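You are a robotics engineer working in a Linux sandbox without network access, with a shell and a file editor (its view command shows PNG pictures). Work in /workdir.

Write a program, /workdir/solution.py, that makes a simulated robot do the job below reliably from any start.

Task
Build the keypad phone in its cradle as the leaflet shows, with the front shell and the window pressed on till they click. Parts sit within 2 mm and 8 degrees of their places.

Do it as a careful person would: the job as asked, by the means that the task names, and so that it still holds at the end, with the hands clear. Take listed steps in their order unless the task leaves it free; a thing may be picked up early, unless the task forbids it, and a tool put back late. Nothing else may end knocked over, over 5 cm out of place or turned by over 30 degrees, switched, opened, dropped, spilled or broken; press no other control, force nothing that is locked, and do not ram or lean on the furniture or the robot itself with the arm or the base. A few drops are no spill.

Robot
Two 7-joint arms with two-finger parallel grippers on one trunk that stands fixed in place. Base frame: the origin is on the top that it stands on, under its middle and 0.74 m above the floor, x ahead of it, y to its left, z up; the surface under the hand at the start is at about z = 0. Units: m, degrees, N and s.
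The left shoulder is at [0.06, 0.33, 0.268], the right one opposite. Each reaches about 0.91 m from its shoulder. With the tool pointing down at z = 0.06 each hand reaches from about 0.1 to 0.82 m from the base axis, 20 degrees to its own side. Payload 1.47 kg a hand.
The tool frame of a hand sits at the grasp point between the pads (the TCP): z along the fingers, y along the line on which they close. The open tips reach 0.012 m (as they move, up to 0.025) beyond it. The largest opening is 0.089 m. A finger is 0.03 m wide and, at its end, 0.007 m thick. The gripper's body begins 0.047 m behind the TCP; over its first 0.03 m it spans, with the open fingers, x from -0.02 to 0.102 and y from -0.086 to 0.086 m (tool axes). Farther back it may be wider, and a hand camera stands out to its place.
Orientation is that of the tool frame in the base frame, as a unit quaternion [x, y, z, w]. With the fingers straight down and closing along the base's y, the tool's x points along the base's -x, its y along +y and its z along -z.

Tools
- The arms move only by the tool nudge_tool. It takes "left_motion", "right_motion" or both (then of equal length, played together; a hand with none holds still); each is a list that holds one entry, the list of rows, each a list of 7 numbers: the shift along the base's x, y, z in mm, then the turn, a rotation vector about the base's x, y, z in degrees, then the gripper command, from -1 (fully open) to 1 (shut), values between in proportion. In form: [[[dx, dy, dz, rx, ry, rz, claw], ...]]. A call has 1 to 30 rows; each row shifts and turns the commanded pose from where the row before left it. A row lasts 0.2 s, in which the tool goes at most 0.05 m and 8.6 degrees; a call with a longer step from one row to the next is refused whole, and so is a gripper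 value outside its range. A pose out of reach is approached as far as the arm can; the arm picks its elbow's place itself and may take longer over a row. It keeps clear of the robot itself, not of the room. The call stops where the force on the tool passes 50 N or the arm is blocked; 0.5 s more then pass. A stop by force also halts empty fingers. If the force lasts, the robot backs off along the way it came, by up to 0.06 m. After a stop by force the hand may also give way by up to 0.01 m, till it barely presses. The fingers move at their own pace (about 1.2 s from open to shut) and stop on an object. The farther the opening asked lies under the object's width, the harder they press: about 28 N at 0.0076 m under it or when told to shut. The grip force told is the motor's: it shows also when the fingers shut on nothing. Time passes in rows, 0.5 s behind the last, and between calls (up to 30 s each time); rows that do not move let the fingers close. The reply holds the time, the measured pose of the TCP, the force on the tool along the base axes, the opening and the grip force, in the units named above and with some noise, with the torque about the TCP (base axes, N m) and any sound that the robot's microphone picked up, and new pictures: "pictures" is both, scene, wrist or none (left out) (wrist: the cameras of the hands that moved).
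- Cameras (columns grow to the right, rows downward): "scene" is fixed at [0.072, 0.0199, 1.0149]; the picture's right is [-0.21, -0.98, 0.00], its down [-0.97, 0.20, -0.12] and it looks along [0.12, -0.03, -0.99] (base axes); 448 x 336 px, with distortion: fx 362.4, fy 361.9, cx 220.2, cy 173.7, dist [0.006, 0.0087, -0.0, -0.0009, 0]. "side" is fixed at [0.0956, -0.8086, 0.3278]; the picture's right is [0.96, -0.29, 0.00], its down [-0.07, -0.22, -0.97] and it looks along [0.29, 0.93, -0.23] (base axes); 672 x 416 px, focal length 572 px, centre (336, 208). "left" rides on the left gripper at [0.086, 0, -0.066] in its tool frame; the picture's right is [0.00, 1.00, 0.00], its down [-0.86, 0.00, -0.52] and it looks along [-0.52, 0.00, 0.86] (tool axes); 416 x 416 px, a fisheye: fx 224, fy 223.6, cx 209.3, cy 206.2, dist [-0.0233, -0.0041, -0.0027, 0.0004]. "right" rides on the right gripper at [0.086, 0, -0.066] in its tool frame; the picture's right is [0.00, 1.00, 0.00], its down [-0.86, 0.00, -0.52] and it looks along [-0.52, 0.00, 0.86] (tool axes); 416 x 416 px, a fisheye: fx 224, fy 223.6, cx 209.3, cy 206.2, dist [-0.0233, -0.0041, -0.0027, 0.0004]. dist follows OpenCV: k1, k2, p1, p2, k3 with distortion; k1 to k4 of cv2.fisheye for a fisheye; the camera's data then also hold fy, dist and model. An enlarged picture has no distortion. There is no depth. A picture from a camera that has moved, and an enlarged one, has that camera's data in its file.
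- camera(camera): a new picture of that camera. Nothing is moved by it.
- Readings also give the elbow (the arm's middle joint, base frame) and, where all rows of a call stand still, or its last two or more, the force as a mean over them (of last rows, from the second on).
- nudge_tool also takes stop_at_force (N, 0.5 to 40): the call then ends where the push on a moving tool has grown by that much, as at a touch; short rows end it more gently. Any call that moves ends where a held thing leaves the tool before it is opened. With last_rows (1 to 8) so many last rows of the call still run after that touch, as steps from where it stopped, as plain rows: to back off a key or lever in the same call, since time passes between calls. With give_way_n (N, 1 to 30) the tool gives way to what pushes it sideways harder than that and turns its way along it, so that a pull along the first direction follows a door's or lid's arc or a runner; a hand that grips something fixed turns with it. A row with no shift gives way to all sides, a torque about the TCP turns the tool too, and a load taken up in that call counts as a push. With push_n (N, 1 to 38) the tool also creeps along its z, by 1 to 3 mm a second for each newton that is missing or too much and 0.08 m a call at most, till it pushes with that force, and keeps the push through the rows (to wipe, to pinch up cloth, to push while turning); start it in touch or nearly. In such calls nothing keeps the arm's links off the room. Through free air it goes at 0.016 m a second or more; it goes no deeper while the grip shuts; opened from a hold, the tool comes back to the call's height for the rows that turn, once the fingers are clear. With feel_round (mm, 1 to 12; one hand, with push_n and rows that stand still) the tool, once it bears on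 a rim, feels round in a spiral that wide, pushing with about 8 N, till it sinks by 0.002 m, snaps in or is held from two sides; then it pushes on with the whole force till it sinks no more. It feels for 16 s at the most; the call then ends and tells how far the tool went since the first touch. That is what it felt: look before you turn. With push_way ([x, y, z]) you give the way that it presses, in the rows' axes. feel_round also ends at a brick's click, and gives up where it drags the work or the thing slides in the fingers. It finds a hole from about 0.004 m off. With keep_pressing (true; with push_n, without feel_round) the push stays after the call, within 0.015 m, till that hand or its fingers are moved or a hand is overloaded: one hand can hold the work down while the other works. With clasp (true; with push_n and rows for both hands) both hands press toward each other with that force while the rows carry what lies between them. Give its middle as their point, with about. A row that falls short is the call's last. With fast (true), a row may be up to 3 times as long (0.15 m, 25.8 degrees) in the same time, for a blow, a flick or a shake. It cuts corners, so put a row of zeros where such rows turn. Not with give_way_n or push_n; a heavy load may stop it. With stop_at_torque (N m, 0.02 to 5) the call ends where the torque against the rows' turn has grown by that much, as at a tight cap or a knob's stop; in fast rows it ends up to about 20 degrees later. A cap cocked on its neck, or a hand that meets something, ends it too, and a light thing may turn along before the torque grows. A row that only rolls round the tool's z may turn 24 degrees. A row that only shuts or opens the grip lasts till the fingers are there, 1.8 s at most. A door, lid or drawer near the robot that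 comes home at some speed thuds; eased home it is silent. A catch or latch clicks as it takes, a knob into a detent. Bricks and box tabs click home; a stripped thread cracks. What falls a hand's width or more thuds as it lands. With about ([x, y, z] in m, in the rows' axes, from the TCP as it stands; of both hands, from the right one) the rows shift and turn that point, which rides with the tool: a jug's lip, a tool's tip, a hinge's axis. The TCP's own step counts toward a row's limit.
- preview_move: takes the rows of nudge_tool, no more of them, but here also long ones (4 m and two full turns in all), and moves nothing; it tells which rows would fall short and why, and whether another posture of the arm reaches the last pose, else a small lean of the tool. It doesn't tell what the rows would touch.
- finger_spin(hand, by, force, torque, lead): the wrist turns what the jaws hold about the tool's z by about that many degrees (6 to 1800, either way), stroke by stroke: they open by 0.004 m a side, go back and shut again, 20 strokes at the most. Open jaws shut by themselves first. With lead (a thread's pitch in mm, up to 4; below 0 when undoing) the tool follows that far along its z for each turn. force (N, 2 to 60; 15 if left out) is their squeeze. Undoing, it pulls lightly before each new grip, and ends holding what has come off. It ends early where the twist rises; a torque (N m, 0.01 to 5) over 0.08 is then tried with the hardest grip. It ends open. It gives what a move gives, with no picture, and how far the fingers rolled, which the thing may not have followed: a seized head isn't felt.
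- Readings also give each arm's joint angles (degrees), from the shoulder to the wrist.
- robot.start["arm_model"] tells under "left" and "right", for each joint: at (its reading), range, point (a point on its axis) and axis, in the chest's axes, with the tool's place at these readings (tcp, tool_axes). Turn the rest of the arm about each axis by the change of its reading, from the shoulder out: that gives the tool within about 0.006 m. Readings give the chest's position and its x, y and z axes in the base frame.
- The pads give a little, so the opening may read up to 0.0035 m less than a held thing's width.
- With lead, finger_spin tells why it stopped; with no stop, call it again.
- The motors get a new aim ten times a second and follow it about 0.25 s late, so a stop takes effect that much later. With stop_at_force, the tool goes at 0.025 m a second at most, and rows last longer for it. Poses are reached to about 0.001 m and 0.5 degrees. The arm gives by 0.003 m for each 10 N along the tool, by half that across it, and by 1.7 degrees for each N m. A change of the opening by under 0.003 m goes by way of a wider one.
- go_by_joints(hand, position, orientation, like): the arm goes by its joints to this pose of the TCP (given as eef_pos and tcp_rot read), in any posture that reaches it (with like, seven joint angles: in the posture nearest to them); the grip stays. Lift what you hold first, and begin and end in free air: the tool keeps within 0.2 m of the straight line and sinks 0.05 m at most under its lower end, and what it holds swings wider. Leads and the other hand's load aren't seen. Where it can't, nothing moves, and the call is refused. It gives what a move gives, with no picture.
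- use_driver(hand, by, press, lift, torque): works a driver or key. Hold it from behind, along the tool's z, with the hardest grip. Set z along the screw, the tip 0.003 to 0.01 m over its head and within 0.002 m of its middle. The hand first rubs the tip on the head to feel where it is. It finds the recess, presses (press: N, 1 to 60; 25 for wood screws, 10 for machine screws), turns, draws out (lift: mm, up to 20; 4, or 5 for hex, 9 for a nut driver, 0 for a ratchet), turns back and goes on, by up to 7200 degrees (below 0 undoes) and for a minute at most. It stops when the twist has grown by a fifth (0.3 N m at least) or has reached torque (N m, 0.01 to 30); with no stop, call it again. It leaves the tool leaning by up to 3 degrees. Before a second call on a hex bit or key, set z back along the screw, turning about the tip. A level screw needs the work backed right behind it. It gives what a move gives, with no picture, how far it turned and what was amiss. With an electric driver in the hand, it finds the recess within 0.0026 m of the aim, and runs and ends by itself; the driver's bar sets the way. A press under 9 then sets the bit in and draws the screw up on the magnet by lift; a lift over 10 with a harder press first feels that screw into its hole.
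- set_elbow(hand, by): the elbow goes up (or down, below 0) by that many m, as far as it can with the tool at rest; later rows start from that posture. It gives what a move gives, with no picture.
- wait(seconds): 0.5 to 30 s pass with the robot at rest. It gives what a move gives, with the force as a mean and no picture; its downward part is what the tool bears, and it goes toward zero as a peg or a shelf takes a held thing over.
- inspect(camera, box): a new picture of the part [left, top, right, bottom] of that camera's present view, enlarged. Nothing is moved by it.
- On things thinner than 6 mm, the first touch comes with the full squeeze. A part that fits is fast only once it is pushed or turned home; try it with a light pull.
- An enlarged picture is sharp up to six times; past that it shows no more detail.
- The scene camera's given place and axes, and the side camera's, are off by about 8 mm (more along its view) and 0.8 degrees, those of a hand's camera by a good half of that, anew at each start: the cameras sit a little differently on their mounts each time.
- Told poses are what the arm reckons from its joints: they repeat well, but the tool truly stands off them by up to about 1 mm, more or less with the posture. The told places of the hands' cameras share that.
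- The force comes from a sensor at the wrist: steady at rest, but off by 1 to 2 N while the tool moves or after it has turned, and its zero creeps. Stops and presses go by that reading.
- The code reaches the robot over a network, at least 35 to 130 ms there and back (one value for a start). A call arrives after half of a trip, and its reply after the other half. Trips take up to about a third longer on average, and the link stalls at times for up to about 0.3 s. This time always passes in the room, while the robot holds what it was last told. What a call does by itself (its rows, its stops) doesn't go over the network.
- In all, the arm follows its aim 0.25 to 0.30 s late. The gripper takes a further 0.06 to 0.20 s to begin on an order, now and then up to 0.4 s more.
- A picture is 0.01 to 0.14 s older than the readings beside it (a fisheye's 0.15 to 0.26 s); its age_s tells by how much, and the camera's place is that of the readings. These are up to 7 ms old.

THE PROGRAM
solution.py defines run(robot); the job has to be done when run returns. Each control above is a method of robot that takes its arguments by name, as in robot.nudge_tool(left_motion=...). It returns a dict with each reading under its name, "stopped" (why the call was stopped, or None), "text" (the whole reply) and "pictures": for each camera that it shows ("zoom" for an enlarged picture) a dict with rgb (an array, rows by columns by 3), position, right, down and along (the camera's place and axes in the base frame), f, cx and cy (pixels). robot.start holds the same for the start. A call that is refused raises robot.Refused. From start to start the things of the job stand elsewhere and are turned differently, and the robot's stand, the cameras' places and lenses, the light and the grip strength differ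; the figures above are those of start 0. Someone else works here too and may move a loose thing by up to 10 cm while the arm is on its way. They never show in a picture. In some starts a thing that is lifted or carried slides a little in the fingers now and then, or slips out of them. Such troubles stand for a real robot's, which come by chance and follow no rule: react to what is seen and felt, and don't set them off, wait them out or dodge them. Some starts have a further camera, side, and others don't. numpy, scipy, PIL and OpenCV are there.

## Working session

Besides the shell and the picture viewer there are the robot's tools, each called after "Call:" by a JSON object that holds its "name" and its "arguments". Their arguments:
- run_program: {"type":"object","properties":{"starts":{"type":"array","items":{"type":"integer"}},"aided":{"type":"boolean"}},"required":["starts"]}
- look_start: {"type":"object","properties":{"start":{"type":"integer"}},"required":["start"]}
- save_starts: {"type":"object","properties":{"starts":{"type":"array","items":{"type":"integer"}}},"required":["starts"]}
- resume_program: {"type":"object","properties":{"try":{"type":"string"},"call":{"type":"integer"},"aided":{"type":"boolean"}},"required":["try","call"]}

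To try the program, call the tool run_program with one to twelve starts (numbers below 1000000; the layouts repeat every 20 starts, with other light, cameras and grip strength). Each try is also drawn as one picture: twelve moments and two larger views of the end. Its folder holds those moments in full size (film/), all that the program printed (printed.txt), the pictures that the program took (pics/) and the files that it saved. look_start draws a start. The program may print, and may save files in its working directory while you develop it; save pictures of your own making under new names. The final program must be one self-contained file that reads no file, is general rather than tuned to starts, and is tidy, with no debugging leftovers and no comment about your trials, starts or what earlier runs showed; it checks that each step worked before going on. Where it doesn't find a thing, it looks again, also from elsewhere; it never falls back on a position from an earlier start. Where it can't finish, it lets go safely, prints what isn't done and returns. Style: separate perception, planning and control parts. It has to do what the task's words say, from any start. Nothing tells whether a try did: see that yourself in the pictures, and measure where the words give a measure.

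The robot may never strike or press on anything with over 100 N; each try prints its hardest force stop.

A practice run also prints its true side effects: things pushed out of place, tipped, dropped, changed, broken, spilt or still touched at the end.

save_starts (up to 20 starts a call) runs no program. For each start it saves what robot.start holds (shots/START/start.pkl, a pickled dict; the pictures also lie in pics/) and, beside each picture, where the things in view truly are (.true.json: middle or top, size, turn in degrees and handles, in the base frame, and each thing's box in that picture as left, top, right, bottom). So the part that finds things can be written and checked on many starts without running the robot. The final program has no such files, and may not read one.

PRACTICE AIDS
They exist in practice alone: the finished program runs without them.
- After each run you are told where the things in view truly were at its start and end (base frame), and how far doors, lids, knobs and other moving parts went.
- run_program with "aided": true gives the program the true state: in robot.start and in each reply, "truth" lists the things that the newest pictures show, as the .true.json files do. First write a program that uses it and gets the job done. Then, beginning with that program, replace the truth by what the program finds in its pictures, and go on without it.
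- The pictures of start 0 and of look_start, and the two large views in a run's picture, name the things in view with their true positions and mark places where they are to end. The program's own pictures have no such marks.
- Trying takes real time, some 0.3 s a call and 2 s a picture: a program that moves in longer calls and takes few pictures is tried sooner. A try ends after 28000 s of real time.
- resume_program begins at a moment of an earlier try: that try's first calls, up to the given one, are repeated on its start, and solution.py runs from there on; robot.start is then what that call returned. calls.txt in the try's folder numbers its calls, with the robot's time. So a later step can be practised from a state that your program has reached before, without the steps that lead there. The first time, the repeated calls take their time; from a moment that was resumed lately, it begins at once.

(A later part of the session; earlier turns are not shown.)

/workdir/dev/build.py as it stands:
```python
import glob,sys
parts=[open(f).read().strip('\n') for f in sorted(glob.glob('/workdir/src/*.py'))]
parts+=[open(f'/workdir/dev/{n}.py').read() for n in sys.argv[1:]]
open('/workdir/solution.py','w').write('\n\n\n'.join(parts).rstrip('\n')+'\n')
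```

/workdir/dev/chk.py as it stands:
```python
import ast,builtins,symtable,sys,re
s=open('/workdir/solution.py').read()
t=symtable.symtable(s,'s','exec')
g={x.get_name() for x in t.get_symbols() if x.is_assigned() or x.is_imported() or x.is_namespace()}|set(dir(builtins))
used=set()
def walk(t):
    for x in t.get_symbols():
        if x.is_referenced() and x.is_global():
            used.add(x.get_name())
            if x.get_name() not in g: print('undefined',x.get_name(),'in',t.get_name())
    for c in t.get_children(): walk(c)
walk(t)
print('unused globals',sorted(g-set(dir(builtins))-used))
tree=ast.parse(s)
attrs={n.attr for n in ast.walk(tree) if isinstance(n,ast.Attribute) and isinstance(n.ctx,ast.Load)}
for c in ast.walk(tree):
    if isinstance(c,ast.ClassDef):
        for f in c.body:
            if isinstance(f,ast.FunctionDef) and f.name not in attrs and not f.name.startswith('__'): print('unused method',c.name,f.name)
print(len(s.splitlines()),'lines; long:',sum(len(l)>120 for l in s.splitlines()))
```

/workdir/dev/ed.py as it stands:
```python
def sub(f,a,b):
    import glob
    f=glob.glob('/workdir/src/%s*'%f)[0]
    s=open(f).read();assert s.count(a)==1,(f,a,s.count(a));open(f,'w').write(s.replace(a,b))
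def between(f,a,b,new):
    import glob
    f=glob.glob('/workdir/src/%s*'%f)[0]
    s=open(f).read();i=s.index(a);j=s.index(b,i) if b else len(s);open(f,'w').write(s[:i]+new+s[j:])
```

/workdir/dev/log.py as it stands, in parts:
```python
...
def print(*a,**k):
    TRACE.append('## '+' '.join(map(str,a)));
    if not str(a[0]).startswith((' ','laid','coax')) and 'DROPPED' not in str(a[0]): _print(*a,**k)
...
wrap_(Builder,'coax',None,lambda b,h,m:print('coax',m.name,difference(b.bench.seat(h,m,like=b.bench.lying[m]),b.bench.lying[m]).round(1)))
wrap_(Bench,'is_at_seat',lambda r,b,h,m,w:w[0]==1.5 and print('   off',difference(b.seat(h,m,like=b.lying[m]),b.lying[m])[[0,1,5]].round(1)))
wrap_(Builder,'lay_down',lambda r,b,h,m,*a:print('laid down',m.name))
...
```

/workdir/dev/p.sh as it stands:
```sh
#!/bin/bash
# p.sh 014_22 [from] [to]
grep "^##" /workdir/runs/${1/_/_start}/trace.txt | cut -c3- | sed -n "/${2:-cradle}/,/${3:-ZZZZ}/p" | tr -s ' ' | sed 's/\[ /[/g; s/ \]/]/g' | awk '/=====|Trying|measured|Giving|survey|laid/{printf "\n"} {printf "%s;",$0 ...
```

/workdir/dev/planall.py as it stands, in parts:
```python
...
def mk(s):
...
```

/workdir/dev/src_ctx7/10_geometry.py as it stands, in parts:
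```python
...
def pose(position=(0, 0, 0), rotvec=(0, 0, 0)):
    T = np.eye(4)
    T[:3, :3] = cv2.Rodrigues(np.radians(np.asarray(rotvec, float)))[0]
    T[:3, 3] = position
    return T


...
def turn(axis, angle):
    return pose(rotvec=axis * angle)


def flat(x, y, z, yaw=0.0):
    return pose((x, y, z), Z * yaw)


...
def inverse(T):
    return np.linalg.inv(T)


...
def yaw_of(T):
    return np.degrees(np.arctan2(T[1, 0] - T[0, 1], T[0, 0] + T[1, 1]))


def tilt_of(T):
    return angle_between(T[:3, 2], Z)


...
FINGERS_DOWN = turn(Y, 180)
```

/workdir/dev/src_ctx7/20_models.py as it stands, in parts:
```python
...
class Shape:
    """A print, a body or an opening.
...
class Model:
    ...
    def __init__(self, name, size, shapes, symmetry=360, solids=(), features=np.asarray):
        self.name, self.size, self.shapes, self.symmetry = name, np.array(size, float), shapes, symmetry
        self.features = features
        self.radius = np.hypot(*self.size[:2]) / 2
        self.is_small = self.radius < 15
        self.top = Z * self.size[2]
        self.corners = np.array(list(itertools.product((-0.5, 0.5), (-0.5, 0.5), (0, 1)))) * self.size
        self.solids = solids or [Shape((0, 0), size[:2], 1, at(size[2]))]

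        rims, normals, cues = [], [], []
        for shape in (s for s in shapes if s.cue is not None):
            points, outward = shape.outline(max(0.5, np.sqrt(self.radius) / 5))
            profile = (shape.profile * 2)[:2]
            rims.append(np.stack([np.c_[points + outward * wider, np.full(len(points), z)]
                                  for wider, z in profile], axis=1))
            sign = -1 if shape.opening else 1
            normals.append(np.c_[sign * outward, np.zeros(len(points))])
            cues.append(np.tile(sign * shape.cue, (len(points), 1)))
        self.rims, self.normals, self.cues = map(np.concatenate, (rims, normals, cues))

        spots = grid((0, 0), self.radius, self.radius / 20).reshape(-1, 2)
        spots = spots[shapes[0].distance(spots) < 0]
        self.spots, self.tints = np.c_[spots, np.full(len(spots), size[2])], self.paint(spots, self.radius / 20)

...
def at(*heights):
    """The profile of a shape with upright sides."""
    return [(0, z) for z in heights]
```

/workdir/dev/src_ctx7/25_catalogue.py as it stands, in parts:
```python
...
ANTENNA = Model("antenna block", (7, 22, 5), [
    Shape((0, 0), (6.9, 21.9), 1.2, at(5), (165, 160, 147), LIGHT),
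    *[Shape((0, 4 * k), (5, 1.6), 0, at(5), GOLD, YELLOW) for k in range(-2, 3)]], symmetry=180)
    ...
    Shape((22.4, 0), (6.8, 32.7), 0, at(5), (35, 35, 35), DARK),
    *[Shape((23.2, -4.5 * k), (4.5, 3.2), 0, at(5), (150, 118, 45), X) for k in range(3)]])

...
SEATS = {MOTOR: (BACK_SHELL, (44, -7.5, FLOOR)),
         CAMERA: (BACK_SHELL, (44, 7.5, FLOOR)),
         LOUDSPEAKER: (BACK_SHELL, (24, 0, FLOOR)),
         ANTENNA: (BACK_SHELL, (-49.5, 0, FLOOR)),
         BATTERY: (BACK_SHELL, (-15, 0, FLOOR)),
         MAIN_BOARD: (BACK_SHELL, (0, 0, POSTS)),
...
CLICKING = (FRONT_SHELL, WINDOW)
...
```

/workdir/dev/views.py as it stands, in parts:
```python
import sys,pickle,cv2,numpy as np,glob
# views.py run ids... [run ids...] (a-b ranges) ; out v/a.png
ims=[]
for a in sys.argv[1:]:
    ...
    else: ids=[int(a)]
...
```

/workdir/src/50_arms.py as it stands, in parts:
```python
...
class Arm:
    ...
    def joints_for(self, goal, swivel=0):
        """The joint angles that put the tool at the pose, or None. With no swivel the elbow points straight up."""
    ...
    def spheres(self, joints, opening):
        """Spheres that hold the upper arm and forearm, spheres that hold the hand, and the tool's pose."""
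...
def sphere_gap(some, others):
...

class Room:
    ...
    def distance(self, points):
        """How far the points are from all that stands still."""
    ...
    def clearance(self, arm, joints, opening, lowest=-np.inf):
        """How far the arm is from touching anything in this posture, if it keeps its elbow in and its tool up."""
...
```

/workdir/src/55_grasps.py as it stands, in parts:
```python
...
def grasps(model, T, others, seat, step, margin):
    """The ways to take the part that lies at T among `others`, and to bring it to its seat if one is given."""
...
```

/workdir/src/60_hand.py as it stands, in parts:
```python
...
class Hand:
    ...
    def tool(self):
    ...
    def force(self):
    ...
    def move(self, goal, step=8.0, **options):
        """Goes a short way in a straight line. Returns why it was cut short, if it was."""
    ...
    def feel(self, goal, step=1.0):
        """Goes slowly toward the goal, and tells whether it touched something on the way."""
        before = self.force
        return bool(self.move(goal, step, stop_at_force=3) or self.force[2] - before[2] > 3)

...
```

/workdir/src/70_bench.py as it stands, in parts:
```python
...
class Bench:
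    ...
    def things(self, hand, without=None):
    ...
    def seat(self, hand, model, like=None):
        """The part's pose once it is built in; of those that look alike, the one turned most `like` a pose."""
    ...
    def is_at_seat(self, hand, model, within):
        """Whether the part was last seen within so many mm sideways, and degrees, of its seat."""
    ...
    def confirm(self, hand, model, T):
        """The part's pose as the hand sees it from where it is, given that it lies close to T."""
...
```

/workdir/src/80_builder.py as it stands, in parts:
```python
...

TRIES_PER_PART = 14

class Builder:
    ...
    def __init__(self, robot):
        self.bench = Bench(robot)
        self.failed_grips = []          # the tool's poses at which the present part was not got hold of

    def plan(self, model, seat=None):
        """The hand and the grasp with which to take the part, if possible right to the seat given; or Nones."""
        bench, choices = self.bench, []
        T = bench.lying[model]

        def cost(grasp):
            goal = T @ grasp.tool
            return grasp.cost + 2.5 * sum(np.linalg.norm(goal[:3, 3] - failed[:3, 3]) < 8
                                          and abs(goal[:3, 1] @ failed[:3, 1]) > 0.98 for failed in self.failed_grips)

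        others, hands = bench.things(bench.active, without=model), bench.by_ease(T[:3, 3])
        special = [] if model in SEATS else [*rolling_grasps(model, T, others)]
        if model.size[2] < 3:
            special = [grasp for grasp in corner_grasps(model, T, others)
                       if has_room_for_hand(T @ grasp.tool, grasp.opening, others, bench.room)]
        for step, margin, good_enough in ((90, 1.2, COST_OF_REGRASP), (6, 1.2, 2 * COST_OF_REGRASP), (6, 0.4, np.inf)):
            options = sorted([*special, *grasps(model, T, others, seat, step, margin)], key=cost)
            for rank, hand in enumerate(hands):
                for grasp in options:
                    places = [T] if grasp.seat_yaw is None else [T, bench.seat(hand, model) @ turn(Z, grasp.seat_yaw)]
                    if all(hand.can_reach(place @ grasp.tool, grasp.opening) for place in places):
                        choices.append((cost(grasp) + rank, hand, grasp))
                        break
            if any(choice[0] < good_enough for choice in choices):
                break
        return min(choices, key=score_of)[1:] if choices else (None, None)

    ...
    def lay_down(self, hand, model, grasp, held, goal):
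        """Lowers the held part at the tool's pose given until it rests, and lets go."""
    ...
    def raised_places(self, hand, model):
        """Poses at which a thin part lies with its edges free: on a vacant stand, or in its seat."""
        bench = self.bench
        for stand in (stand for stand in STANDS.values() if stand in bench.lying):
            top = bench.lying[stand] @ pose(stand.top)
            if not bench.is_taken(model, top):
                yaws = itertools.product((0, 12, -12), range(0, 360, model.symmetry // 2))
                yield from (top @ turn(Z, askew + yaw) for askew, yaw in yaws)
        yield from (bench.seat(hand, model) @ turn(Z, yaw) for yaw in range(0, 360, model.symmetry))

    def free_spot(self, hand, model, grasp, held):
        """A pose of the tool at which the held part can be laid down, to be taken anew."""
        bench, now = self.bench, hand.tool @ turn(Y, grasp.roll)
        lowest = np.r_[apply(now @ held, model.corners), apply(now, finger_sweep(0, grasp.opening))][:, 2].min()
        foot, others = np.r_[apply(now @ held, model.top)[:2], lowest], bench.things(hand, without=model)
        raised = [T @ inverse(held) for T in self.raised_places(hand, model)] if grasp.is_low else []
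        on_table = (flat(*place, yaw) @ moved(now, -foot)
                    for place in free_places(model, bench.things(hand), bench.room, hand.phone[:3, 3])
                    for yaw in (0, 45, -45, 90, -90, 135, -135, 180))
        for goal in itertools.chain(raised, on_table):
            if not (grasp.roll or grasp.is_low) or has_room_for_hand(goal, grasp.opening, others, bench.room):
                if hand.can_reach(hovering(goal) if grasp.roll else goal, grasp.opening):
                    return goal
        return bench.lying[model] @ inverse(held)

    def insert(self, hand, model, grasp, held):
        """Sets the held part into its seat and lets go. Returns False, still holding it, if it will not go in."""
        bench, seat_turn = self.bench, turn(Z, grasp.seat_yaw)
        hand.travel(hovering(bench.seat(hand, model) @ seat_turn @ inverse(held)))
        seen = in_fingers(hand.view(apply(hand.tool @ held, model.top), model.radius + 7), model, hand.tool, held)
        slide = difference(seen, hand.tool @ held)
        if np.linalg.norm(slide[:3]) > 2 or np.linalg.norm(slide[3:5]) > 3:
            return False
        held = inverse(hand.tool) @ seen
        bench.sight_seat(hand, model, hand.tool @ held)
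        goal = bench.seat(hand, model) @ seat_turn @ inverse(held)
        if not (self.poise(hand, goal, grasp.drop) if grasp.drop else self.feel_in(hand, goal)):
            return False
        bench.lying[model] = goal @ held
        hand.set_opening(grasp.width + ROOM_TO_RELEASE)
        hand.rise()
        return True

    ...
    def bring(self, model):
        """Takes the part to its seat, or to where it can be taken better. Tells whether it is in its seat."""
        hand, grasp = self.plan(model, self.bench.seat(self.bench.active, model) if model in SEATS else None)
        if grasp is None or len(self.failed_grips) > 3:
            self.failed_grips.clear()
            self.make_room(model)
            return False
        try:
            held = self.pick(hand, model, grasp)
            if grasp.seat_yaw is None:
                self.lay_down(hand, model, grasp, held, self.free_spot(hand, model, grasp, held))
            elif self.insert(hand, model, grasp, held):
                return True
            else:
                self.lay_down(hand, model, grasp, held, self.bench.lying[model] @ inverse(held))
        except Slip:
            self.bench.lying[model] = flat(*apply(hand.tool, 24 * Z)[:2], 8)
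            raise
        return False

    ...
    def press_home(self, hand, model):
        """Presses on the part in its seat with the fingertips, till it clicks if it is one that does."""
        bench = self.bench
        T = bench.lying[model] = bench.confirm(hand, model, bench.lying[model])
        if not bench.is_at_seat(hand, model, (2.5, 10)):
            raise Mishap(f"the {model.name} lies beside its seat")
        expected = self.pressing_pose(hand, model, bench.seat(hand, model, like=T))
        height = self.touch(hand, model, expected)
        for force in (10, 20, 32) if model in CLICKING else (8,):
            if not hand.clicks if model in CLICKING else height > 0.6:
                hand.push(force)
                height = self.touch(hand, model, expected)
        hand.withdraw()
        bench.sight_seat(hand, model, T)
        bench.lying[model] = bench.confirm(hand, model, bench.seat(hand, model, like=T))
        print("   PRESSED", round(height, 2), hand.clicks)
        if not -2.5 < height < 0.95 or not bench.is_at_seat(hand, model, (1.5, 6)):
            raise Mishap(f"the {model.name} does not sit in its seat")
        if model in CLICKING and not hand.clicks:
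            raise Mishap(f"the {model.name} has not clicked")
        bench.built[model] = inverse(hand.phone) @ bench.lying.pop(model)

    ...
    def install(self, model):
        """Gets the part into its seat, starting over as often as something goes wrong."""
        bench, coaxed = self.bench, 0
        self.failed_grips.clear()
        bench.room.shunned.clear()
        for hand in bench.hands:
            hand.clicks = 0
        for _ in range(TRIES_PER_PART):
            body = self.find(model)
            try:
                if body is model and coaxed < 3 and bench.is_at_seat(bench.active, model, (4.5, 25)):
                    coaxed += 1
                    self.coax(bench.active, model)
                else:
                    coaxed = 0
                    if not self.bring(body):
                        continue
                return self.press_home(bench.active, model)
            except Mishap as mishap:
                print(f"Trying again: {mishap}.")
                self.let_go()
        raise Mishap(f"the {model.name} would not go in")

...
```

```bash
cd /workdir; for d in runs/026_start* runs/019_start*; do r=${d#runs/}; r=${r/start/}; echo -n "$r: "; W=2000 dev/p.sh $r "= camera" "= loud" | grep -o "plan [^;]*;\|v[0-9]* in hand[^;]*;\|PRESSED[^;]*; off[^;]*" | sed 's/ cost [0-9.]*//; s/TRUE//' | tr '\n' ' ' | cut -c1-260; echo; done
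```

```text
026_22: plan left w9 bite 4.0 drop 3.4 off 9 tilt 8 270 ; v55 in hand 0.52 [-1.9 0.1 0.3 -0. 0.1 -0.2]  301,76,38 y0 t0 exp [301.1 75.6 38.5]; PRESSED 0.03 0; off [0.3 -0.5 0.2] 

026_24: plan right w9 bite 4.0 drop 3.4 off 9 tilt 8 270 ; v56 in hand 0.91 [1.5 0.1 -0.2 0. 0.1 0.2]  301,-24,37 y180 t0 exp [300.1 -23.5 38.8]; PRESSED 0.03 0; off [-0.4 0.2 -0.2] 

026_33: plan right w9 bite 3.9 drop 2.8 off 11 tilt 15 180 ; v56 in hand 1.00 [-0.5 0.1 0.1 0.2 -0.1 0.6]  301,-24,37 y90 t0 exp [300.3 -23.3 37.5]; PRESSED 0.13 0; off [-0.3 0. -0.2] 

026_39: plan left w9 bite 4.0 drop 3.4 off 9 tilt 8 270 ; v69 in hand 0.76 [-0.6 0.1 0.1 0.1 -0.1 0.6]  301,-25,38 y179 t0 exp [300.5 -24.8 38.1]; PRESSED -0.17 0; off [-0.2 0.7 0.5] 

026_65: plan right w9 bite 4.0 drop 3.4 off 9 tilt 8 180 ; v56 in hand 0.75 [-0.7 0. 0.1 -0.1 -0.1 -0.5]  300,-24,38 y-90 t1 exp [300.3 -23.9 38.5]; PRESSED 0.73 0; off [-0.5 -1. -1.3] 

026_67: plan right w9 bite 4.0 drop 3.4 off 9 tilt 8 270 ; v55 in hand 0.75 [0.4 -0. -0.1 0.1 -0.1 0.5]  251,-124,40 y180 t0 exp [250. -124.8 39.3]; PRESSED 0.03 0; off [0.1 0.5 1.2] 

026_70: plan left w9 bite 4.0 drop 3.4 off 9 tilt 8 270 ; v56 in hand 0.54 [5.5 0. -0.1 0. -0.1 0.2]  302,-25,38 y180 t0 exp [301. -25.3 39.]; PRESSED -0.47 0; off [0.1 -0.2 0.6] 

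026_71: plan left w9 bite 4.0 drop 3.4 off 9 tilt 8 90 ; v60 in hand 1.00 [-0.2 0.2 0. 0.1 -0. 0.5]  251,-125,38 y-90 t0 exp [250.2 -124.8 38.3]; PRESSED -0.27 0; off [-0.4 0.1 0.3] 

026_75: plan right w9 bite 3.3 drop 0.0 off -11 tilt 45 None ; plan right w9 bite 4.0 drop 3.4 off 9 tilt 8 180 ; v59 in hand 0.75 [-0.7 0.1 0.1 0. -0.1 0.3]  300,-124,38 y180 t0 exp [301.3 -123.8 38.3]; PRESSED -0.17 0; off [-0. 0. -0.] 

026_76: plan right w9 bite 4.0 drop 3.4 off 9 tilt 8 270 ; v98 in hand 0.75 [-0.1 0. 0. 0.1 -0.1 0.6]  251,-74,39 y180 t1 exp [250.7 -74.2 38.6]; PRESSED -0.07 0; off [-0.4 0.4 0.3] 

026_77: plan left w9 bite 4.2 drop 4.8 off -12 tilt 0 180 ; v53 in hand 0.84 [-0.6 0.3 0. -0. -0.1 -0.4]  301,276,41 y0 t0 exp [300.2 275.7 39.9]; PRESSED -0.17 0; off [-0.2 0.4 0.2] 

026_78: plan left w9 bite 4.0 drop 3.4 off 9 tilt 8 270 ; v84 in hand 1.00 [-0.9 0.1 0.1 0. -0. -0.1]  300,-24,39 y0 t1 exp [300. -24. 38.5]; PRESSED -0.07 0; off [0.3 0.4 0.4] 

019_21: plan right w9 bite 4.0 drop 3.4 off 9 tilt 8 270; v56 in hand 0.75 [0.2 -0.2 -0. -0. -0.1 -0.2]  301,-124,38 y-90 t1 exp [301.1 -123.2 38.1]; PRESSED -0.03 0; off [0.6 0.5 0.8] 

019_24: plan right w9 bite 4.0 drop 3.4 off 9 tilt 8 270; v56 in hand 1.00 [1.4 -0. -0.2 0.1 0.1 0.5]  301,-24,37 y180 t0 exp [300.3 -23.6 38.2]; PRESSED -0.13 0; off [0.2 -0.4 -0.2] 

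019_25: plan right w9 bite 4.0 drop 3.4 off 9 tilt 8 180; v56 in hand 0.75 [-0.4 0. 0.1 0.1 -0.1 0.5]  301,-24,39 y-90 t1 exp [300.1 -24.5 38.2]; PRESSED 0.17 0; off [0.8 0.2 0.5] 

019_27: plan right w9 bite 4.0 drop 3.4 off 9 tilt 8 270; v55 in hand 0.75 [-0.5 -0. 0.1 0.1 -0.1 0.6]  251,-124,38 y180 t0 exp [251. -123.3 38.5]; PRESSED -0.03 0; off [0.2 -0.5 0.4] 

019_30: plan left w9 bite 4.0 drop 3.4 off 9 tilt 8 270; plan left w9 bite 4.0 drop 3.4 off 9 tilt 8 270; v69 in hand 0.75 [-0.5 0. 0.1 0.1 -0.2 0.9]  301,-24,39 y179 t0 exp [300. -24. 38.4]; PRESSED 0.17 0; off [0.6 -0.1 -1.7] 

019_31: plan left w9 bite 4.0 drop 3.4 off 9 tilt 8 90; v55 in hand 1.00 [0.1 0. -0. 0.2 -0.2 1.4]  250,-124,39 y-91 t0 exp [250.1 -123.9 38.3]; PRESSED 0.07 0; off [0.6 0.2 0.4] 

019_33: plan right w9 bite 3.9 drop 2.8 off 11 tilt 15 180; v56 in hand 1.00 [-0.5 0. 0.1 0.3 -0.1 1.3]  301,-23,37 y89 t0 exp [299.9 -23. 36.6]; PRESSED 0.17 0; off [0. -0. 0.7] 

019_34: plan right w9 bite 4.0 drop 3.4 off 9 tilt 8 270; v69 in hand 0.80 [-0.1 0.2 0. 0. -0.1 0.2]  301,-24,38 y-180 t1 exp [300.7 -24.1 38.5]; PRESSED -0.03 0; off [0.7 -0.3 1.] 

019_35: plan right w9 bite 4.0 drop 0.0 off 12 tilt 22 None; plan right w9 bite 4.0 drop 0.0 off 12 tilt 22 None; plan right w9 bite 4.0 drop 0.0 off 12 tilt 22 None; plan right w9 bite 4.0 drop 0.0 off 12 tilt 22 None; plan right w9 bite 4.0 drop 3.4 off 9 tilt 8 180

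019_36: plan right w9 bite 4.0 drop 3.4 off 9 tilt 8 270; v89 in hand 0.75 [-0.5 0.1 0.1 0. -0.1 0.3]  251,-74,39 y180 t0 exp [250.8 -73.5 38.6]; PRESSED -0.23 0; off [0.7 -0.4 0.4] 

019_39: plan left w9 bite 4.0 drop 3.4 off 9 tilt 8 270; v56 in hand 0.75 [-0.3 0.1 0. 0.1 -0.1 0.7]  301,-24,39 y179 t0 exp [300. -23.9 38.2]; PRESSED 0.17 0; off [0.8 0.1 -0.4] 

019_57: plan left w9 bite 4.2 drop 4.8 off -12 tilt 0 180; v57 in hand 0.86 [0.2 -0. -0. -0. -0.1 0.2]  301,277,40 y-1 t0 exp [301.1 276.6 40.2]; PRESSED 0.37 0; off [0.1 0.3 0.5] 
```

```bash
cd /workdir; cat > dev/slides.py <<'E'
import glob,re,numpy as np,sys
for d in sorted(glob.glob('/workdir/runs/0[12]*_start*')):
    try: lines=[l for l in open(d+'/trace.txt').read().split('\n') if l.startswith('##')]
    except: continue
    name=''
    for i,l in enumerate(lines):
        g=re.match(r'## +===== ([a-z ]+) t=',l)
        if g: name=g[1]
        g=re.match(r'## +v(\d+) in hand (\S+) \[([^\]]*)\] TRUE (\S+),(\S+),(\S+) y\S+ t(\S+) exp \[([^\]]*)\]',l)
        if g:
            v=np.array(g[3].split(),float);t=np.array([g[4],g[5],g[6]],float);e=np.array(g[8].split(),float)
            if np.linalg.norm(t-e)<15 and (np.linalg.norm(v[:3])>1.0 or abs(t[2]-e[2])>1.3 or float(g[7])>2): print(d[14:],'v'+g[1],name[:8],g[2],v[:3],'true-exp',(t-e).round(1),'tilt',g[7])
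E
python3 dev/slides.py
```

```text
014_start22 v79 battery 0.80 [ 0.3  0.  -0. ] true-exp [-0.3 -0.2 -1.4] tilt 0
014_start25 v56 vibratio 0.88 [-1.3  0.1  0. ] true-exp [0.7 0.8 2.3] tilt 0
014_start40 v72 antenna  0.88 [-0.7  0.1  0. ] true-exp [ 0.1  0.  -0.8] tilt 5
015_start25 v72 antenna  0.85 [-0.3 -0.  -0. ] true-exp [ 0.1 -0.2 -0.2] tilt 4
015_start26 v102 earpiece 0.92 [-0.6  0.   0. ] true-exp [-0.1 -0.1 -0.3] tilt 5
015_start28 v97 battery 0.80 [ 0.4 -0.1  0. ] true-exp [-0.3 -0.1 -1.4] tilt 0
015_start28 v102 battery 0.80 [ 0.1 -0.2  0. ] true-exp [-0.4 -0.2 -1.4] tilt 1
015_start28 v135 battery 0.67 [-0.2 -1.7  0. ] true-exp [-0.6 -0.3 -0.7] tilt 3
015_start29 v72 antenna  0.86 [-0.5  0.1  0. ] true-exp [-0.6  0.3  0.3] tilt 3
015_start31 v136 earpiece 1.00 [-1.2 -0.1  0.3] true-exp [ 0.6 -1.1  1.2] tilt 1
015_start31 v174 front sh 0.70 [-0.6 -0.3 -0. ] true-exp [ 0.  -0.1  1.5] tilt 0
018_start28 v98 earpiece 0.98 [0.1 0.  0. ] true-exp [-1.2 -0.1 -1.4] tilt 0
019_start24 v56 camera m 1.00 [ 1.4 -0.  -0.2] true-exp [ 0.7 -0.4 -1.2] tilt 0
019_start25 v48 vibratio 0.85 [ 0.1  0.1 -0. ] true-exp [-0.9  0.5 -1.4] tilt 1
019_start33 v64 loudspea 0.94 [ 1.3 -0.  -0. ] true-exp [ 1.  -0.1 -0.9] tilt 0
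019_start33 v118 battery 0.45 [-7.1  0.4  0. ] true-exp [ 0.4  0.2 -1. ] tilt 1
019_start35 v61 camera m 0.44 [-2.   0.2 -0.1] true-exp [0.4 0.1 0.5] tilt 0
019_start36 v161 key mat 0.76 [-1.1  1.1  0.3] true-exp [-1.  -0.7  0.6] tilt 2
025_start42 v507 key mat 0.87 [0.5 0.1 0. ] true-exp [-1.1 -0.4 -1.9] tilt 3
025_start44 v75 camera m 0.52 [-2.2  0.   0.3] true-exp [ 0.1  0.1 -0.2] tilt 0
025_start53 v115 camera m 0.52 [-2.1  0.1  0.3] true-exp [-0.2  0.  -0.3] tilt 0
025_start53 v119 camera m 0.53 [-1.9  0.1  0.3] true-exp [-0.2 -0.5  0.2] tilt 1
025_start53 v158 loudspea 0.97 [-0.4  0.1 -0. ] true-exp [-0.1  0.1 -0.6] tilt 3
026_start22 v55 camera m 0.52 [-1.9  0.1  0.3] true-exp [-0.1  0.4 -0.5] tilt 0
026_start22 v79 battery 0.84 [ 0.4  0.  -0. ] true-exp [ 0.3 -0.6 -1.4] tilt 0
026_start24 v56 camera m 0.91 [ 1.5  0.1 -0.2] true-exp [ 0.9 -0.5 -1.8] tilt 0
026_start24 v96 earpiece 0.90 [0.4 0.1 0. ] true-exp [ 0.6 -0.4 -0.4] tilt 3
026_start24 v141 front sh 0.72 [-0.4 -0.2 -0. ] true-exp [0.6 0.3 1.4] tilt 0
026_start39 v80 loudspea 1.00 [ 1.2  0.1 -0. ] true-exp [ 0.5  1.5 -0.8] tilt 0
026_start67 v82 battery 0.89 [ 0.2  0.1 -0. ] true-exp [-0.6  1.1 -1.4] tilt 0
026_start67 v117 key mat 0.80 [-0.9 -0.2  0.4] true-exp [0.2 0.1 0.4] tilt 0
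026_start67 v125 front sh 0.72 [-0.1 -0.3  0. ] true-exp [0.2 1.5 1.6] tilt 0
026_start70 v56 camera m 0.54 [ 5.5  0.  -0.1] true-exp [ 1.   0.3 -1. ] tilt 0
026_start70 v96 earpiece 0.92 [-0.2 -0.  -0. ] true-exp [ 0.5 -1.1 -1.9] tilt 1
026_start71 v52 vibratio 0.90 [-0.7  0.3  0. ] true-exp [-0.3  0.1  0.2] tilt 3
026_start76 v114 antenna  0.86 [ 1.2  0.1 -0. ] true-exp [-0.9  0.2 -0.6] tilt 0
026_start76 v154 key mat 0.56 [ 2.  -0.3  0.1] true-exp [-0.1 -0.2 -2.2] tilt 4
```

```bash
cd /workdir; cp -r src dev/src_ctx8; cat > /tmp/e.py <<'E'
exec(open('/workdir/dev/ed.py').read())
sub('60','''        before = self.force
        return bool(self.move(goal, step, stop_at_force=3) or self.force[2] - before[2] > 3)''',
'''        before = max(self.force[2], 0)
        return bool(self.move(goal, step, stop_at_force=3) or self.force[2] > before + 3)''')
sub('20','''        self.is_small = self.radius < 15
''','''        self.is_small, self.is_thin = self.radius < 15, self.size[2] < 3
''')
sub('25','''at(5), (150, 118, 45), X) for k in range(3)]])''','''at(5), (150, 118, 45), X) for k in range(3)]],
    solids=[Shape((0, 0), (53, 34), 1, at(5.4))])''')
sub('80','''        self.failed_grips = []          # the tool's poses at which the present part was not got hold of
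''','''        self.failed_grips = []          # the tool's poses at which the present part was not got hold of
        self.setbacks = 0               # how often that part was started over; each eases the checks a little
''')
sub('80','TRIES_PER_PART = 14','''TRIES_PER_PART = 18
NEARLY_SEATED = (4.5, 25)           # mm and degrees from which a part can be slid into its seat''')
sub('80','if model.size[2] < 3:','if model.is_thin:')
sub('80','self.raised_places(hand, model)] if grasp.is_low else []','self.raised_places(hand, model)] if model.is_thin else []')
sub('80','np.linalg.norm(slide[:3]) > 2 or','np.linalg.norm(slide[:3]) > 1.6 + 0.2 * self.setbacks or')
sub('80','''        hand, grasp = self.plan(model, self.bench.seat(self.bench.active, model) if model in SEATS else None)
''','''        bench = self.bench
        is_bound_for_seat = model in SEATS and not bench.is_at_seat(bench.active, model, NEARLY_SEATED)
        hand, grasp = self.plan(model, bench.seat(bench.active, model) if is_bound_for_seat else None)
''')
sub('80','''                self.lay_down(hand, model, grasp, held, self.bench.lying[model] @ inverse(held))
        except Slip:
            self.bench.lying[model] =''','''                self.lay_down(hand, model, grasp, held, bench.lying[model] @ inverse(held))
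        except Slip:
            bench.lying[model] =''')
sub('80','''        bench = self.bench
        T = bench.lying[model] = bench.confirm(hand, model, bench.lying[model])
        if not bench.is_at_seat(hand, model, (2.5, 10)):''','''        bench, leeway = self.bench, 2.5 if model in CLICKING else 1.5
        T = bench.lying[model] = bench.confirm(hand, model, bench.lying[model])
        if not bench.is_at_seat(hand, model, (leeway + 1, 10)):''')
sub('80','''        if not -2.5 < height < 0.95 or not bench.is_at_seat(hand, model, (1.5, 6)):''',
'''        if not -2.5 < height < leeway / 2 + 0.02 * self.setbacks or not bench.is_at_seat(hand, model, (leeway, 6)):''')
sub('80','''        for _ in range(TRIES_PER_PART):
            body''','''        for self.setbacks in range(TRIES_PER_PART):
            body''')
sub('80','coaxed < 3 and bench.is_at_seat(bench.active, model, (4.5, 25))','coaxed < 2 and bench.is_at_seat(bench.active, model, NEARLY_SEATED)')
E
python3 /tmp/e.py; sed -i 's/w\[0\]==1.5 and/w[1]==6 and/' dev/log.py; python3 dev/build.py log; python3 dev/chk.py; awk 'length>120' src/*.py
grep -h "^## coax\|^##    done\|^##    =====" runs/0{19,25,26}_start*/trace.txt | awk '/=====/{if(n)print name,n,"FAIL"; n=0;name=$3" "$4} /coax/{n++} /done/{if(n)print name,n; n=0}' | sed 's/t=[0-9]*//' | sort | uniq -c
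```

```text
unused globals ['GOLD', 'GREEN', 'PINS']
2110 lines; long: 15
      1 battery  2
      1 camera module 1
      1 camera module 3
      1 display window 1
      1 front shell 2
      2 key mat 3
      1 key mat 7
      2 vibration motor 1
      1 vibration motor 2
```

```bash
cd /workdir; cat src/50_arms.py
```

```text
# --------------------------------------------------------------------------------------
# Planning: postures and ways of the arms
# --------------------------------------------------------------------------------------

WRIST_TO_TOOL = 247
CAMERA_ON_TOOL = (86, 0, -66)
FULL_OPENING = 88.9
FINGER_WIDTH = 30
SWIVEL = 30                     # of the upper arm, which takes the elbow forward on a reach across the trunk
LOWEST_TRAVEL = 58              # of the tool; the fingertips then clear all that lies about


def tip_reach(opening):
    """How far the fingertips reach beyond the tool's origin; they open along an arc."""
    return np.interp(opening, (0, 5.9, 17.8, 36, 52.8, 70.7, 88.9), (24.35, 24.75, 24.95, 24.4, 22.2, 18.2, 12.3))


def hovering(goal):
    """The pose straight above the goal at which the hand can travel."""
    return moved(goal, Z * max(LOWEST_TRAVEL + 5 - goal[2, 3], 16))


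def hand_spheres(opening):
    """Spheres (x, y, z, radius) that hold the fingers, the gripper, its camera and the wrist."""
    fingers = [(0, side * (opening / 2 + out), z, radius) for side in (-1, 1)
               for out, z, radius in ((0, 10, 17), (10, -25, 22), (12, -65, 32))]
    return np.array(fingers + [(86, 0, -72, 24), (55, 0, -95, 20), (-8, 0, -105, 50),
                               (0, 0, -160, 45), (0, 0, -205, 48), (0, 0, -250, 55)], float)


def hand_outlines(opening):
    """The corners of boxes that hold what the hand's camera sees of the hand itself."""
    tip, gap = tip_reach(opening), opening / 2
    boxes = [((-20, 22), (-60, 60), (-80, -45))]
    for side in (-1, 1):
        boxes += [((-15.5, 15.5), (side * (gap - 0.7), side * (gap + 8)), (tip - 65, tip + 0.5)),
                  ((-9, 9), (side * gap, side * (gap + 14)), (tip - 65, tip - 8)),
                  ((-15.5, 15.5), (side * gap, side * (gap + 40)), (-70, tip - 42))]
    return [np.array(list(itertools.product(*box))) for box in boxes]


class Arm:
    """The kinematics of an arm."""

    def __init__(self, model, chest):
        self.readings = np.array(model["at"], float)
        self.low, self.high = np.array(model["range"], float).T + [[4], [-4]]
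        self.low[5], self.high[5] = 10, 135          # the wrist neither straight nor folded up
        self.points = apply(chest, 1000 * np.array(model["point"]))
        self.axes = unit(np.array(model["axis"], float)) @ chest[:3, :3].T
        self.tool = chest @ frame(1000 * np.array(model["tcp"]), model["tool_axes"])
        self.shoulder = self.points[0]

    def placed(self, joints):
        """The joints' axes, a point on each, and the tool's pose."""
        T, axes, points = np.eye(4), [], []
        for axis, point, angle in zip(self.axes, self.points, joints - self.readings):
            step = turn(axis, angle)
            step[:3, 3] = point - step[:3, :3] @ point
            T = T @ step
            axes.append(T[:3, :3] @ axis)
            points.append(apply(T, point))
        return np.array(axes), np.array(points), T @ self.tool

    def joints_for(self, goal, swivel=0):
        """The joint angles that put the tool at the pose, or None. With no swivel the elbow points straight up."""
        x, y, _ = apply(goal, -WRIST_TO_TOOL * Z) - self.shoulder
        sense, azimuth = np.sign(self.axes[0, 2]), np.degrees(np.arctan2(y, x))
        roll = sense * (azimuth - yaw_of(goal @ FINGERS_DOWN)) - 180
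        joints, free = np.array([sense * azimuth - swivel, 0, swivel, 125, 0, 55, roll]), [0, 1, 3, 4, 5, 6]
        for _ in range(25):
            axes, points, tool = self.placed(joints)
            error = difference(goal, tool) * (1, 1, 1, 5, 5, 5)
            if np.linalg.norm(error) < 0.2:
                joints[6] = wrap(joints[6])
                return joints if np.all((joints > self.low) & (joints < self.high)) else None
            jacobian = np.c_[np.radians(np.cross(axes, tool[:3, 3] - points)), 5 * axes][free]
            step = np.linalg.solve(jacobian @ jacobian.T + 0.05 * np.eye(6), jacobian @ error)
            joints[free] += step * min(1, 25 / np.abs(step).max())
        return None

    def spheres(self, joints, opening):
        """Spheres that hold the upper arm and forearm, spheres that hold the hand, and the tool's pose."""
        axes, points, tool = self.placed(joints)
        elbow, wrist = points[3], points[4]
        crook = wrist + axes[4] * ((elbow - wrist) @ axes[4])
        links = np.vstack([np.linspace(points[1], points[2], 5), elbow, np.linspace(crook, wrist, 6)])
        hand = hand_spheres(opening)
        hand[:, :3] = apply(tool, hand[:, :3])
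        return np.c_[links, (100, 95, 85, 85, 85, 95, 70, 70, 70, 70, 66, 62)], hand, tool


def prism_distance(points, centre, size, radius, bottom, top):
    sideways = Shape(centre, size, radius, []).distance(points)
    upward = np.maximum(bottom - points[:, 2], points[:, 2] - top)
    return np.hypot(np.maximum(sideways, 0), np.maximum(upward, 0))


def sphere_gap(some, others):
    return np.min(np.linalg.norm(some[:, None, :3] - others[:, :3], axis=2) - some[:, None, 3] - others[:, 3])


class Room:
    """What an arm has to keep clear of: the robot's own stand, the other arm, the leaflet and the bench's borders.

    Fixtures are upright prisms: centre, size, radius of the corners, bottom and top.
    """

    CAMERA_STAND = [((0, 0), (110, 110), 55, 0, 80), ((-25, 0), (210, 56), 5, 82, 114),
                    ((-25, 0), (70, 40), 20, 110, 250), ((-90, 0), (130, 40), 20, 250, 700)]
    BORDERS = [((930, 0), (1000, 3000), 0, 0, 2000), ((0, 1090), (3000, 1000), 0, 0, 2000),
               ((630, -1020), (1000, 1000), 0, 0, 270)]         # from the cradle: two walls and the next workplace
    SHOULDER = [(3, 84, -10, 53), (-30, 57, 52, 74), (-93, 0, 115, 103)]     # spheres, with y toward the trunk

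    def __init__(self, arms):
        self.arms, self.leaflet = arms, None
        self.shunned = []           # (arm, pose) of moves that failed
        self.fixtures = self.CAMERA_STAND + [(arm.shoulder[:2], (136, 136), 68, 0, arm.shoulder[2]) for arm in arms]
        self.parked = {}
        for arm in arms:
            shoulder = np.multiply(self.SHOULDER, (1, -np.sign(arm.shoulder[1]), 1, 1)) + np.r_[arm.shoulder, 0]
            self.parked[arm] = np.vstack([shoulder, *arm.spheres(arm.joints_for(self.parking(arm)), 40)[:2]])

    def set_borders(self, cradle):
        self.fixtures += [(cradle[:2, 3] + centre, *rest) for centre, *rest in self.BORDERS]

    @staticmethod
    def parking(arm):
        """A pose high before the arm's own shoulder, out of the other arm's way."""
        x, y, z = arm.shoulder
        return flat(x + 200, y, z + 250, -90 * np.sign(y)) @ FINGERS_DOWN

    def leaflet_distance(self, points):
        """How far the points are from the leaflet and its stand, or from where it may be until it is found."""
        if self.leaflet is None:
            return np.maximum(380 - points[:, 0], points[:, 2] - 270)
        local = apply(inverse(self.leaflet), points)
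        beyond = np.c_[local[:, 2], np.abs(local[:, 1]) - LEAFLET_SIZE[1] / 2, local[:, 0] - LEAFLET_SIZE[0]]
        return np.linalg.norm(np.maximum(beyond, 0), axis=1) - 4

    def distance(self, points):
        """How far the points are from all that stands still."""
        return np.min([self.leaflet_distance(points), *(prism_distance(points, *f) for f in self.fixtures)], axis=0)

    def clearance(self, arm, joints, opening, lowest=-np.inf):
        """How far the arm is from touching anything in this posture, if it keeps its elbow in and its tool up."""
        links, hand, tool = arm.spheres(joints, opening)
        outward = links[:, 1] * np.sign(arm.shoulder[1])
        if tool[2, 3] < lowest or outward.max() > max(outward[0] + 95, outward[-1]):
            return -np.inf
        moving = np.r_[links[4:], hand]
        other = next(spheres for owner, spheres in self.parked.items() if owner is not arm)
        return min(np.min(self.distance(moving[:, :3]) - moving[:, 3]), sphere_gap(moving, other),
                   sphere_gap(hand, links[:3]), np.min(hand[6:, 2] - hand[6:, 3]) - 20)

    def posture(self, arm, goal, opening):
        """Joint angles at which the arm reaches the pose and touches nothing, or None."""
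        if any(who is arm and np.all(np.abs(difference(T, goal)) < (12, 12, 12, 6, 6, 12)) for who, T in self.shunned):
            return None
        x, y, _ = apply(goal, -WRIST_TO_TOOL * Z)
        is_round_the_trunk = x < 120 and y * np.sign(arm.shoulder[1]) < -60
        for swivel in (SWIVEL, 0) if is_round_the_trunk else (0,):
            joints = arm.joints_for(goal, swivel)
            if joints is not None and self.clearance(arm, joints, opening) > 4:
                return joints
        return None

    def route(self, arm, joints, goal, opening, trail):
        """The lowest clear way to the goal, as (pose, joint angles) of each stop, or None.

        It may lead back along the trail of stops by which the arm came.
        """
        start, last = arm.placed(joints)[2], self.posture(arm, goal, opening)
        if last is None:
            return None
        stops = [(start, joints), (goal, last), *trail]
        low, high = sorted((start[2, 3], goal[2, 3]))
        tight_start = np.clip(self.clearance(arm, joints, opening) - 2, -15, 0)

        def passable(a, b):
            first, second = stops[a][1], stops[b][1]
            way = np.linspace(first, second, 3 + int(np.max(np.abs(second - first) / (2, 2, 2, 2, 4, 4, 10))))
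            return all(self.clearance(arm, between, opening, min(LOWEST_TRAVEL, low - 2)) > (a == 0) * tight_start
                       for between in way[1:-1])

        def effort(a, b):
            return np.linalg.norm(stops[a][1] - stops[b][1]) + 20 + 2 * max(stops[b][0][2, 3] - high, 0)

        if passable(0, 1):
            return [stops[1]]
        detours = self.detours(arm, start, arm.placed((joints + last) / 2)[2], goal)
        stops += [(T, between) for T in detours if (between := self.posture(arm, T, opening)) is not None]
        frontier, reached = [(0, 0, [0])], set()
        while frontier:
            _, spent, way = heapq.heappop(frontier)
            if way[-1] in reached or len(way) > 1 and not passable(*way[-2:]):
                continue
            if way[-1] == 1:
                return [stops[k] for k in way[1:]]
            reached.add(way[-1])
            for k in set(range(len(stops))) - reached:
                further = spent + effort(way[-1], k)
                heapq.heappush(frontier, (further + (k != 1) * effort(k, 1), further, way + [k]))
        return None

    @staticmethod
    def detours(arm, start, halfway, goal):
        """Poses to go by: round the ends, halfway, and in the free middle of the table."""
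        level = max((start[2, 3] + goal[2, 3]) / 2, LOWEST_TRAVEL + 15)
        for lift in (0, 30, 120, 260):
            yield moved(halfway, Z * (level + lift - halfway[2, 3]))
            for end in (start, goal):
                for way in (Z, -end[:3, 2], unit((290, 0, end[2, 3] + 20) - end[:3, 3])):
                    yield moved(end, way * (lift + 15))
                for y in (0, 0.6 * arm.shoulder[1]):
                    yield flat(290, y, level + lift, yaw_of(end @ FINGERS_DOWN)) @ FINGERS_DOWN

    def is_in_sight(self, eye, target):
        """Whether nothing of the robot's stand is between the two points."""
        ray, width = np.linspace(target, eye, 12)[1:], np.linspace(12, 2, 11)
        return all(np.all(prism_distance(ray, *fixture) > width) for fixture in self.fixtures)

    def viewpoint(self, arm, now, target, opening, earlier=(), distance=65, slant=0, along=0 * X):
        """A clear pose, turned much like `now`, from which the hand's camera sees the target.

        It looks from about `slant` degrees off straight above, from another side than the
        `earlier` views did, and if it can `along` a line.
        """
        choices = []
        places = [(115, 0), (85, 0), (45, 0), (0, 0), (95, 65), (95, -65)]
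        for yaw, pitch, (ahead, aside), farther in itertools.product(
                range(-180, 180, 30), (0, -15, 20, 40), places, (0, 45, 130)):
            T = (flat(*target, yaw_of(now @ FINGERS_DOWN) + yaw) @ FINGERS_DOWN @ turn(Y, pitch)
                 @ pose((-ahead, aside, -distance - farther)))
            ray = unit(apply(T, CAMERA_ON_TOOL) - target)
            apart = min([40, *(angle_between(ray, view.camera[:3, 3] - target) for view in earlier)])
            off_slant = abs(angle_between(ray, Z) * np.sign(ray[:2] @ T[:2, 0]) - slant)
            if T[2, 3] > LOWEST_TRAVEL and apart > 20:
                effort = abs(yaw) / 6 + abs(pitch) + abs(aside) / 5 + farther / 2
                choices.append((effort + off_slant - 2 * apart - 200 * abs(ray @ along), T))
        poses = [T for _, T in sorted(choices, key=score_of)]
        unhindered = (T for T in poses if self.is_in_sight(apply(T, CAMERA_ON_TOOL), target))
        return next((T for T in itertools.chain(unhindered, poses) if self.posture(arm, T, opening) is not None), None)
```

```bash
cd /workdir; cat dev/lib.py | head -20 | cut -c1-200; cat > /tmp/t.py <<'E'
import sys
__name__='x'
exec(open('/workdir/dev/planall.py').read())
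b=mk(13);B=b.bench
print(B.lying[ANTENNA][:3,3])
for z in (0,5):
    B.lying[ANTENNA]=flat(135,362,z,29)
    t=time.time();h,g=b.plan(ANTENNA,B.seat(B.active,ANTENNA))
    print(time.time()-t, h and (h.side,g.cost,g.width,g.bite,180-tilt_of(g.tool),g.seat_yaw,yaw_of(g.tool@FINGERS_DOWN)))
E
python3 /tmp/t.py; W=700 dev/p.sh 026_33 "= ant" | head -8
```

```text
import glob,sys,pickle,time
sys.path.insert(0,'/workdir/dev')
for f in sorted(glob.glob('/workdir/src/*.py')): exec(compile(open(f).read(),f,'exec'))
from layouts import layout
np.set_printoptions(suppress=True,linewidth=200,precision=2)
def true_leaflet(s):
    o=layout(s)['leaflet'];return flat(*np.array(o['centre'][:2])*1000,0,o['yaw']+90)@pose((-96.5,0,0))@turn(Y,-55)
def arms_of(st):
    chest=frame(1000*np.array(st['chest position']),st['chest axes'])
    return [Arm(st['arm_model'][k],chest) for k in('left','right')]
def load(run):
    L=pickle.load(open(glob.glob('/workdir/runs/%s'%run.replace('_start','_').replace('_','_start'))[0]+'/views.pkl','rb'));V=[]
    for l in L:
        v=View(l['pic'],l['camera'],l['centre'],l['radius']);v.l=l;v.tool=l['tool']
        for b in hand_outlines(l['opening']): v.hide(apply(l['tool'],b))
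        V.append(v)
    return V
def draw(view,items,sc=2,reach=0.6):
    im=(view.rgb*(0.6+0.4*view.visible[...,None])*1.2).clip(0,255).astype(np.uint8)[...,::-1]
    im=cv2.resize(im,None,fx=sc,fy=sc,interpolation=cv2.INTER_CUBIC)
[190. 337.   0.]
11.811692953109741 None
13.057532548904419 None

 ===== antenna block t=323 real 884;
 v70 measured antenna block right 1.00 [188.4 337.2 0.] y127.5 t0.0 TRUE 190,337,3 y-53 t0; plan right cost 14.1 w22 bite 3.9 drop 0.0 off -11 tilt 15 None ; ! the antenna block is not where it was expected;
 Trying again: the antenna block is not where it was expected.;
 v72 measured antenna block right 0.00 NONE near [188. 337. 0.] TRUE 135,362,3 y29 t0; ! R; creep right [240.7 315.4 75.] y-126.9 t179.7 [237.8 309.4 75.4] y0.0 t180.0; crept [-1. 0. 2. -0. -2. 0. 1.];
 v84 measured antenna block right 0.98 [133.9 362. 0.] y28.7 t0.0 TRUE 135,362,3 y29 t0; plan NONE; ! the fingers cannot get at the antenna block;
 Trying again: the fingers cannot get at the antenna block.;
 v86 measured antenna block right 1.00 [133.9 362. 0.] y28.7 t0.0 TRUE 135,362,3 y29 t0; plan NONE; ! the fingers cannot get at the antenna block;
```

```bash
cd /workdir; cat > /tmp/t.py <<'E'
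import sys
__name__='x'
exec(open('/workdir/dev/planall.py').read())
b=mk(13);B=b.bench
T=B.lying[ANTENNA]=flat(135,362,0,29)
print(B.hands[0].arm.low,B.hands[0].arm.high)
print({m.name:(T[:3,3].round(),round(yaw_of(T))) for m,T in B.lying.items() if np.linalg.norm(T[:2,3]-(135,362))<190})
G=list(grasps(ANTENNA,T,B.things(B.active,without=ANTENNA),None,30,1.2))
print(len(G))
for h in B.hands:
  for g in G:
    goal=T@g.tool
    if abs(180-tilt_of(goal))<20: continue
    j=h.arm.joints_for(goal)
    if j is None: continue
    links,hand,tool=h.arm.spheres(j,g.opening);moving=np.r_[links[4:],hand]
    other=next(s for o,s in B.room.parked.items() if o is not h.arm)
    d=B.room.distance(moving[:,:3])-moving[:,3]
    if d.min()>-12: print(h.side,round(yaw_of(goal@FINGERS_DOWN)),(-goal[:3,2]).round(2),j.round(),'room',d.min().round(),d.argmin(),'other',sphere_gap(moving,other).round(),'self',sphere_gap(hand,links[:3]).round(),B.room.clearance(h.arm,j,g.opening))
E
python3 /tmp/t.py
```

```text
[-171. -112. -171.    1. -171.   10. -171.] [171. 114. 171. 177. 171. 135. 171.]
{'antenna block': (array([135., 362.,   0.]), 29), 'camera module': (array([156., 253.,   0.]), 77)}
108
right -31 [ 0.61 -0.36  0.71] [  72.   55.    0.   76.   58.   54. -115.] room -12.0 8 other 27.0 self 402.0 -11.657005077120232
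```

```bash
cd /workdir; cat > /tmp/t.py <<'E'
import sys
__name__='x'
exec(open('/workdir/dev/planall.py').read())
b=mk(13);B=b.bench
T=B.lying[ANTENNA]=flat(135,362,0,29)
for h in B.hands:
  h.arm.low[:]=-400;h.arm.high[:]=400
  for yaw in (29,209):
   for p in (15,22,32,45):
    s=1 if yaw==29 else -1
    goal=flat(135,362,1,yaw)@FINGERS_DOWN@turn(Y,s*p)@pose((-11*s,0,-25))
    j=h.arm.joints_for(goal)
    if j is None: print('noik');continue
    links,hand,tool=h.arm.spheres(j,28);moving=np.r_[links[4:],hand]
    other=next(s for o,s in B.room.parked.items() if o is not h.arm)
    d=B.room.distance(moving[:,:3])-moving[:,3]
    print(h.side,yaw,(-goal[:3,2]).round(2),j.round(),'room',d.min().round(),d.argmin()-8,'other',sphere_gap(moving,other).round(),'self',sphere_gap(hand,links[:3]).round(),round(B.room.clearance(h.arm,j,28),1))
E
python3 /tmp/t.py; python3 dev/views.py 026_33 83-86
```

```text
left 29 [0.23 0.13 0.97] [ -26.  -48.    0.  190.    1.   53. -177.] room -38.0 -1 other 392.0 self 8.0 -37.7
left 29 [0.33 0.18 0.93] [ -26.  -30.    0.  183.    1.   49. -178.] room -24.0 6 other 416.0 self 33.0 -24.0
left 29 [0.46 0.26 0.85] [ -27.  -13.    0.  174.    2.   51. -179.] room -23.0 6 other 457.0 self 37.0 -22.6
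left 29 [0.62 0.34 0.71] [ -27.    5.    0.  163.    2.   58. -179.] room 5.0 6 other 502.0 self 51.0 5.0
left 209 [0.23 0.13 0.97] [-26. -48.   0. 190.   1.  53.   3.] room -38.0 -1 other 392.0 self 8.0 -37.7
left 209 [0.33 0.18 0.93] [-26. -30.   0. 183.   1.  49.   2.] room -6.0 -1 other 416.0 self 39.0 -6.4
left 209 [0.46 0.26 0.85] [-27. -13.   0. 174.   2.  51.   1.] room 14.0 0 other 457.0 self 70.0 -12.1
left 209 [0.62 0.34 0.71] [-27.   5.   0. 163.   2.  58.   1.] room 15.0 0 other 502.0 self 99.0 -43.0
noik
noik
noik
noik
noik
noik
noik
noik
```

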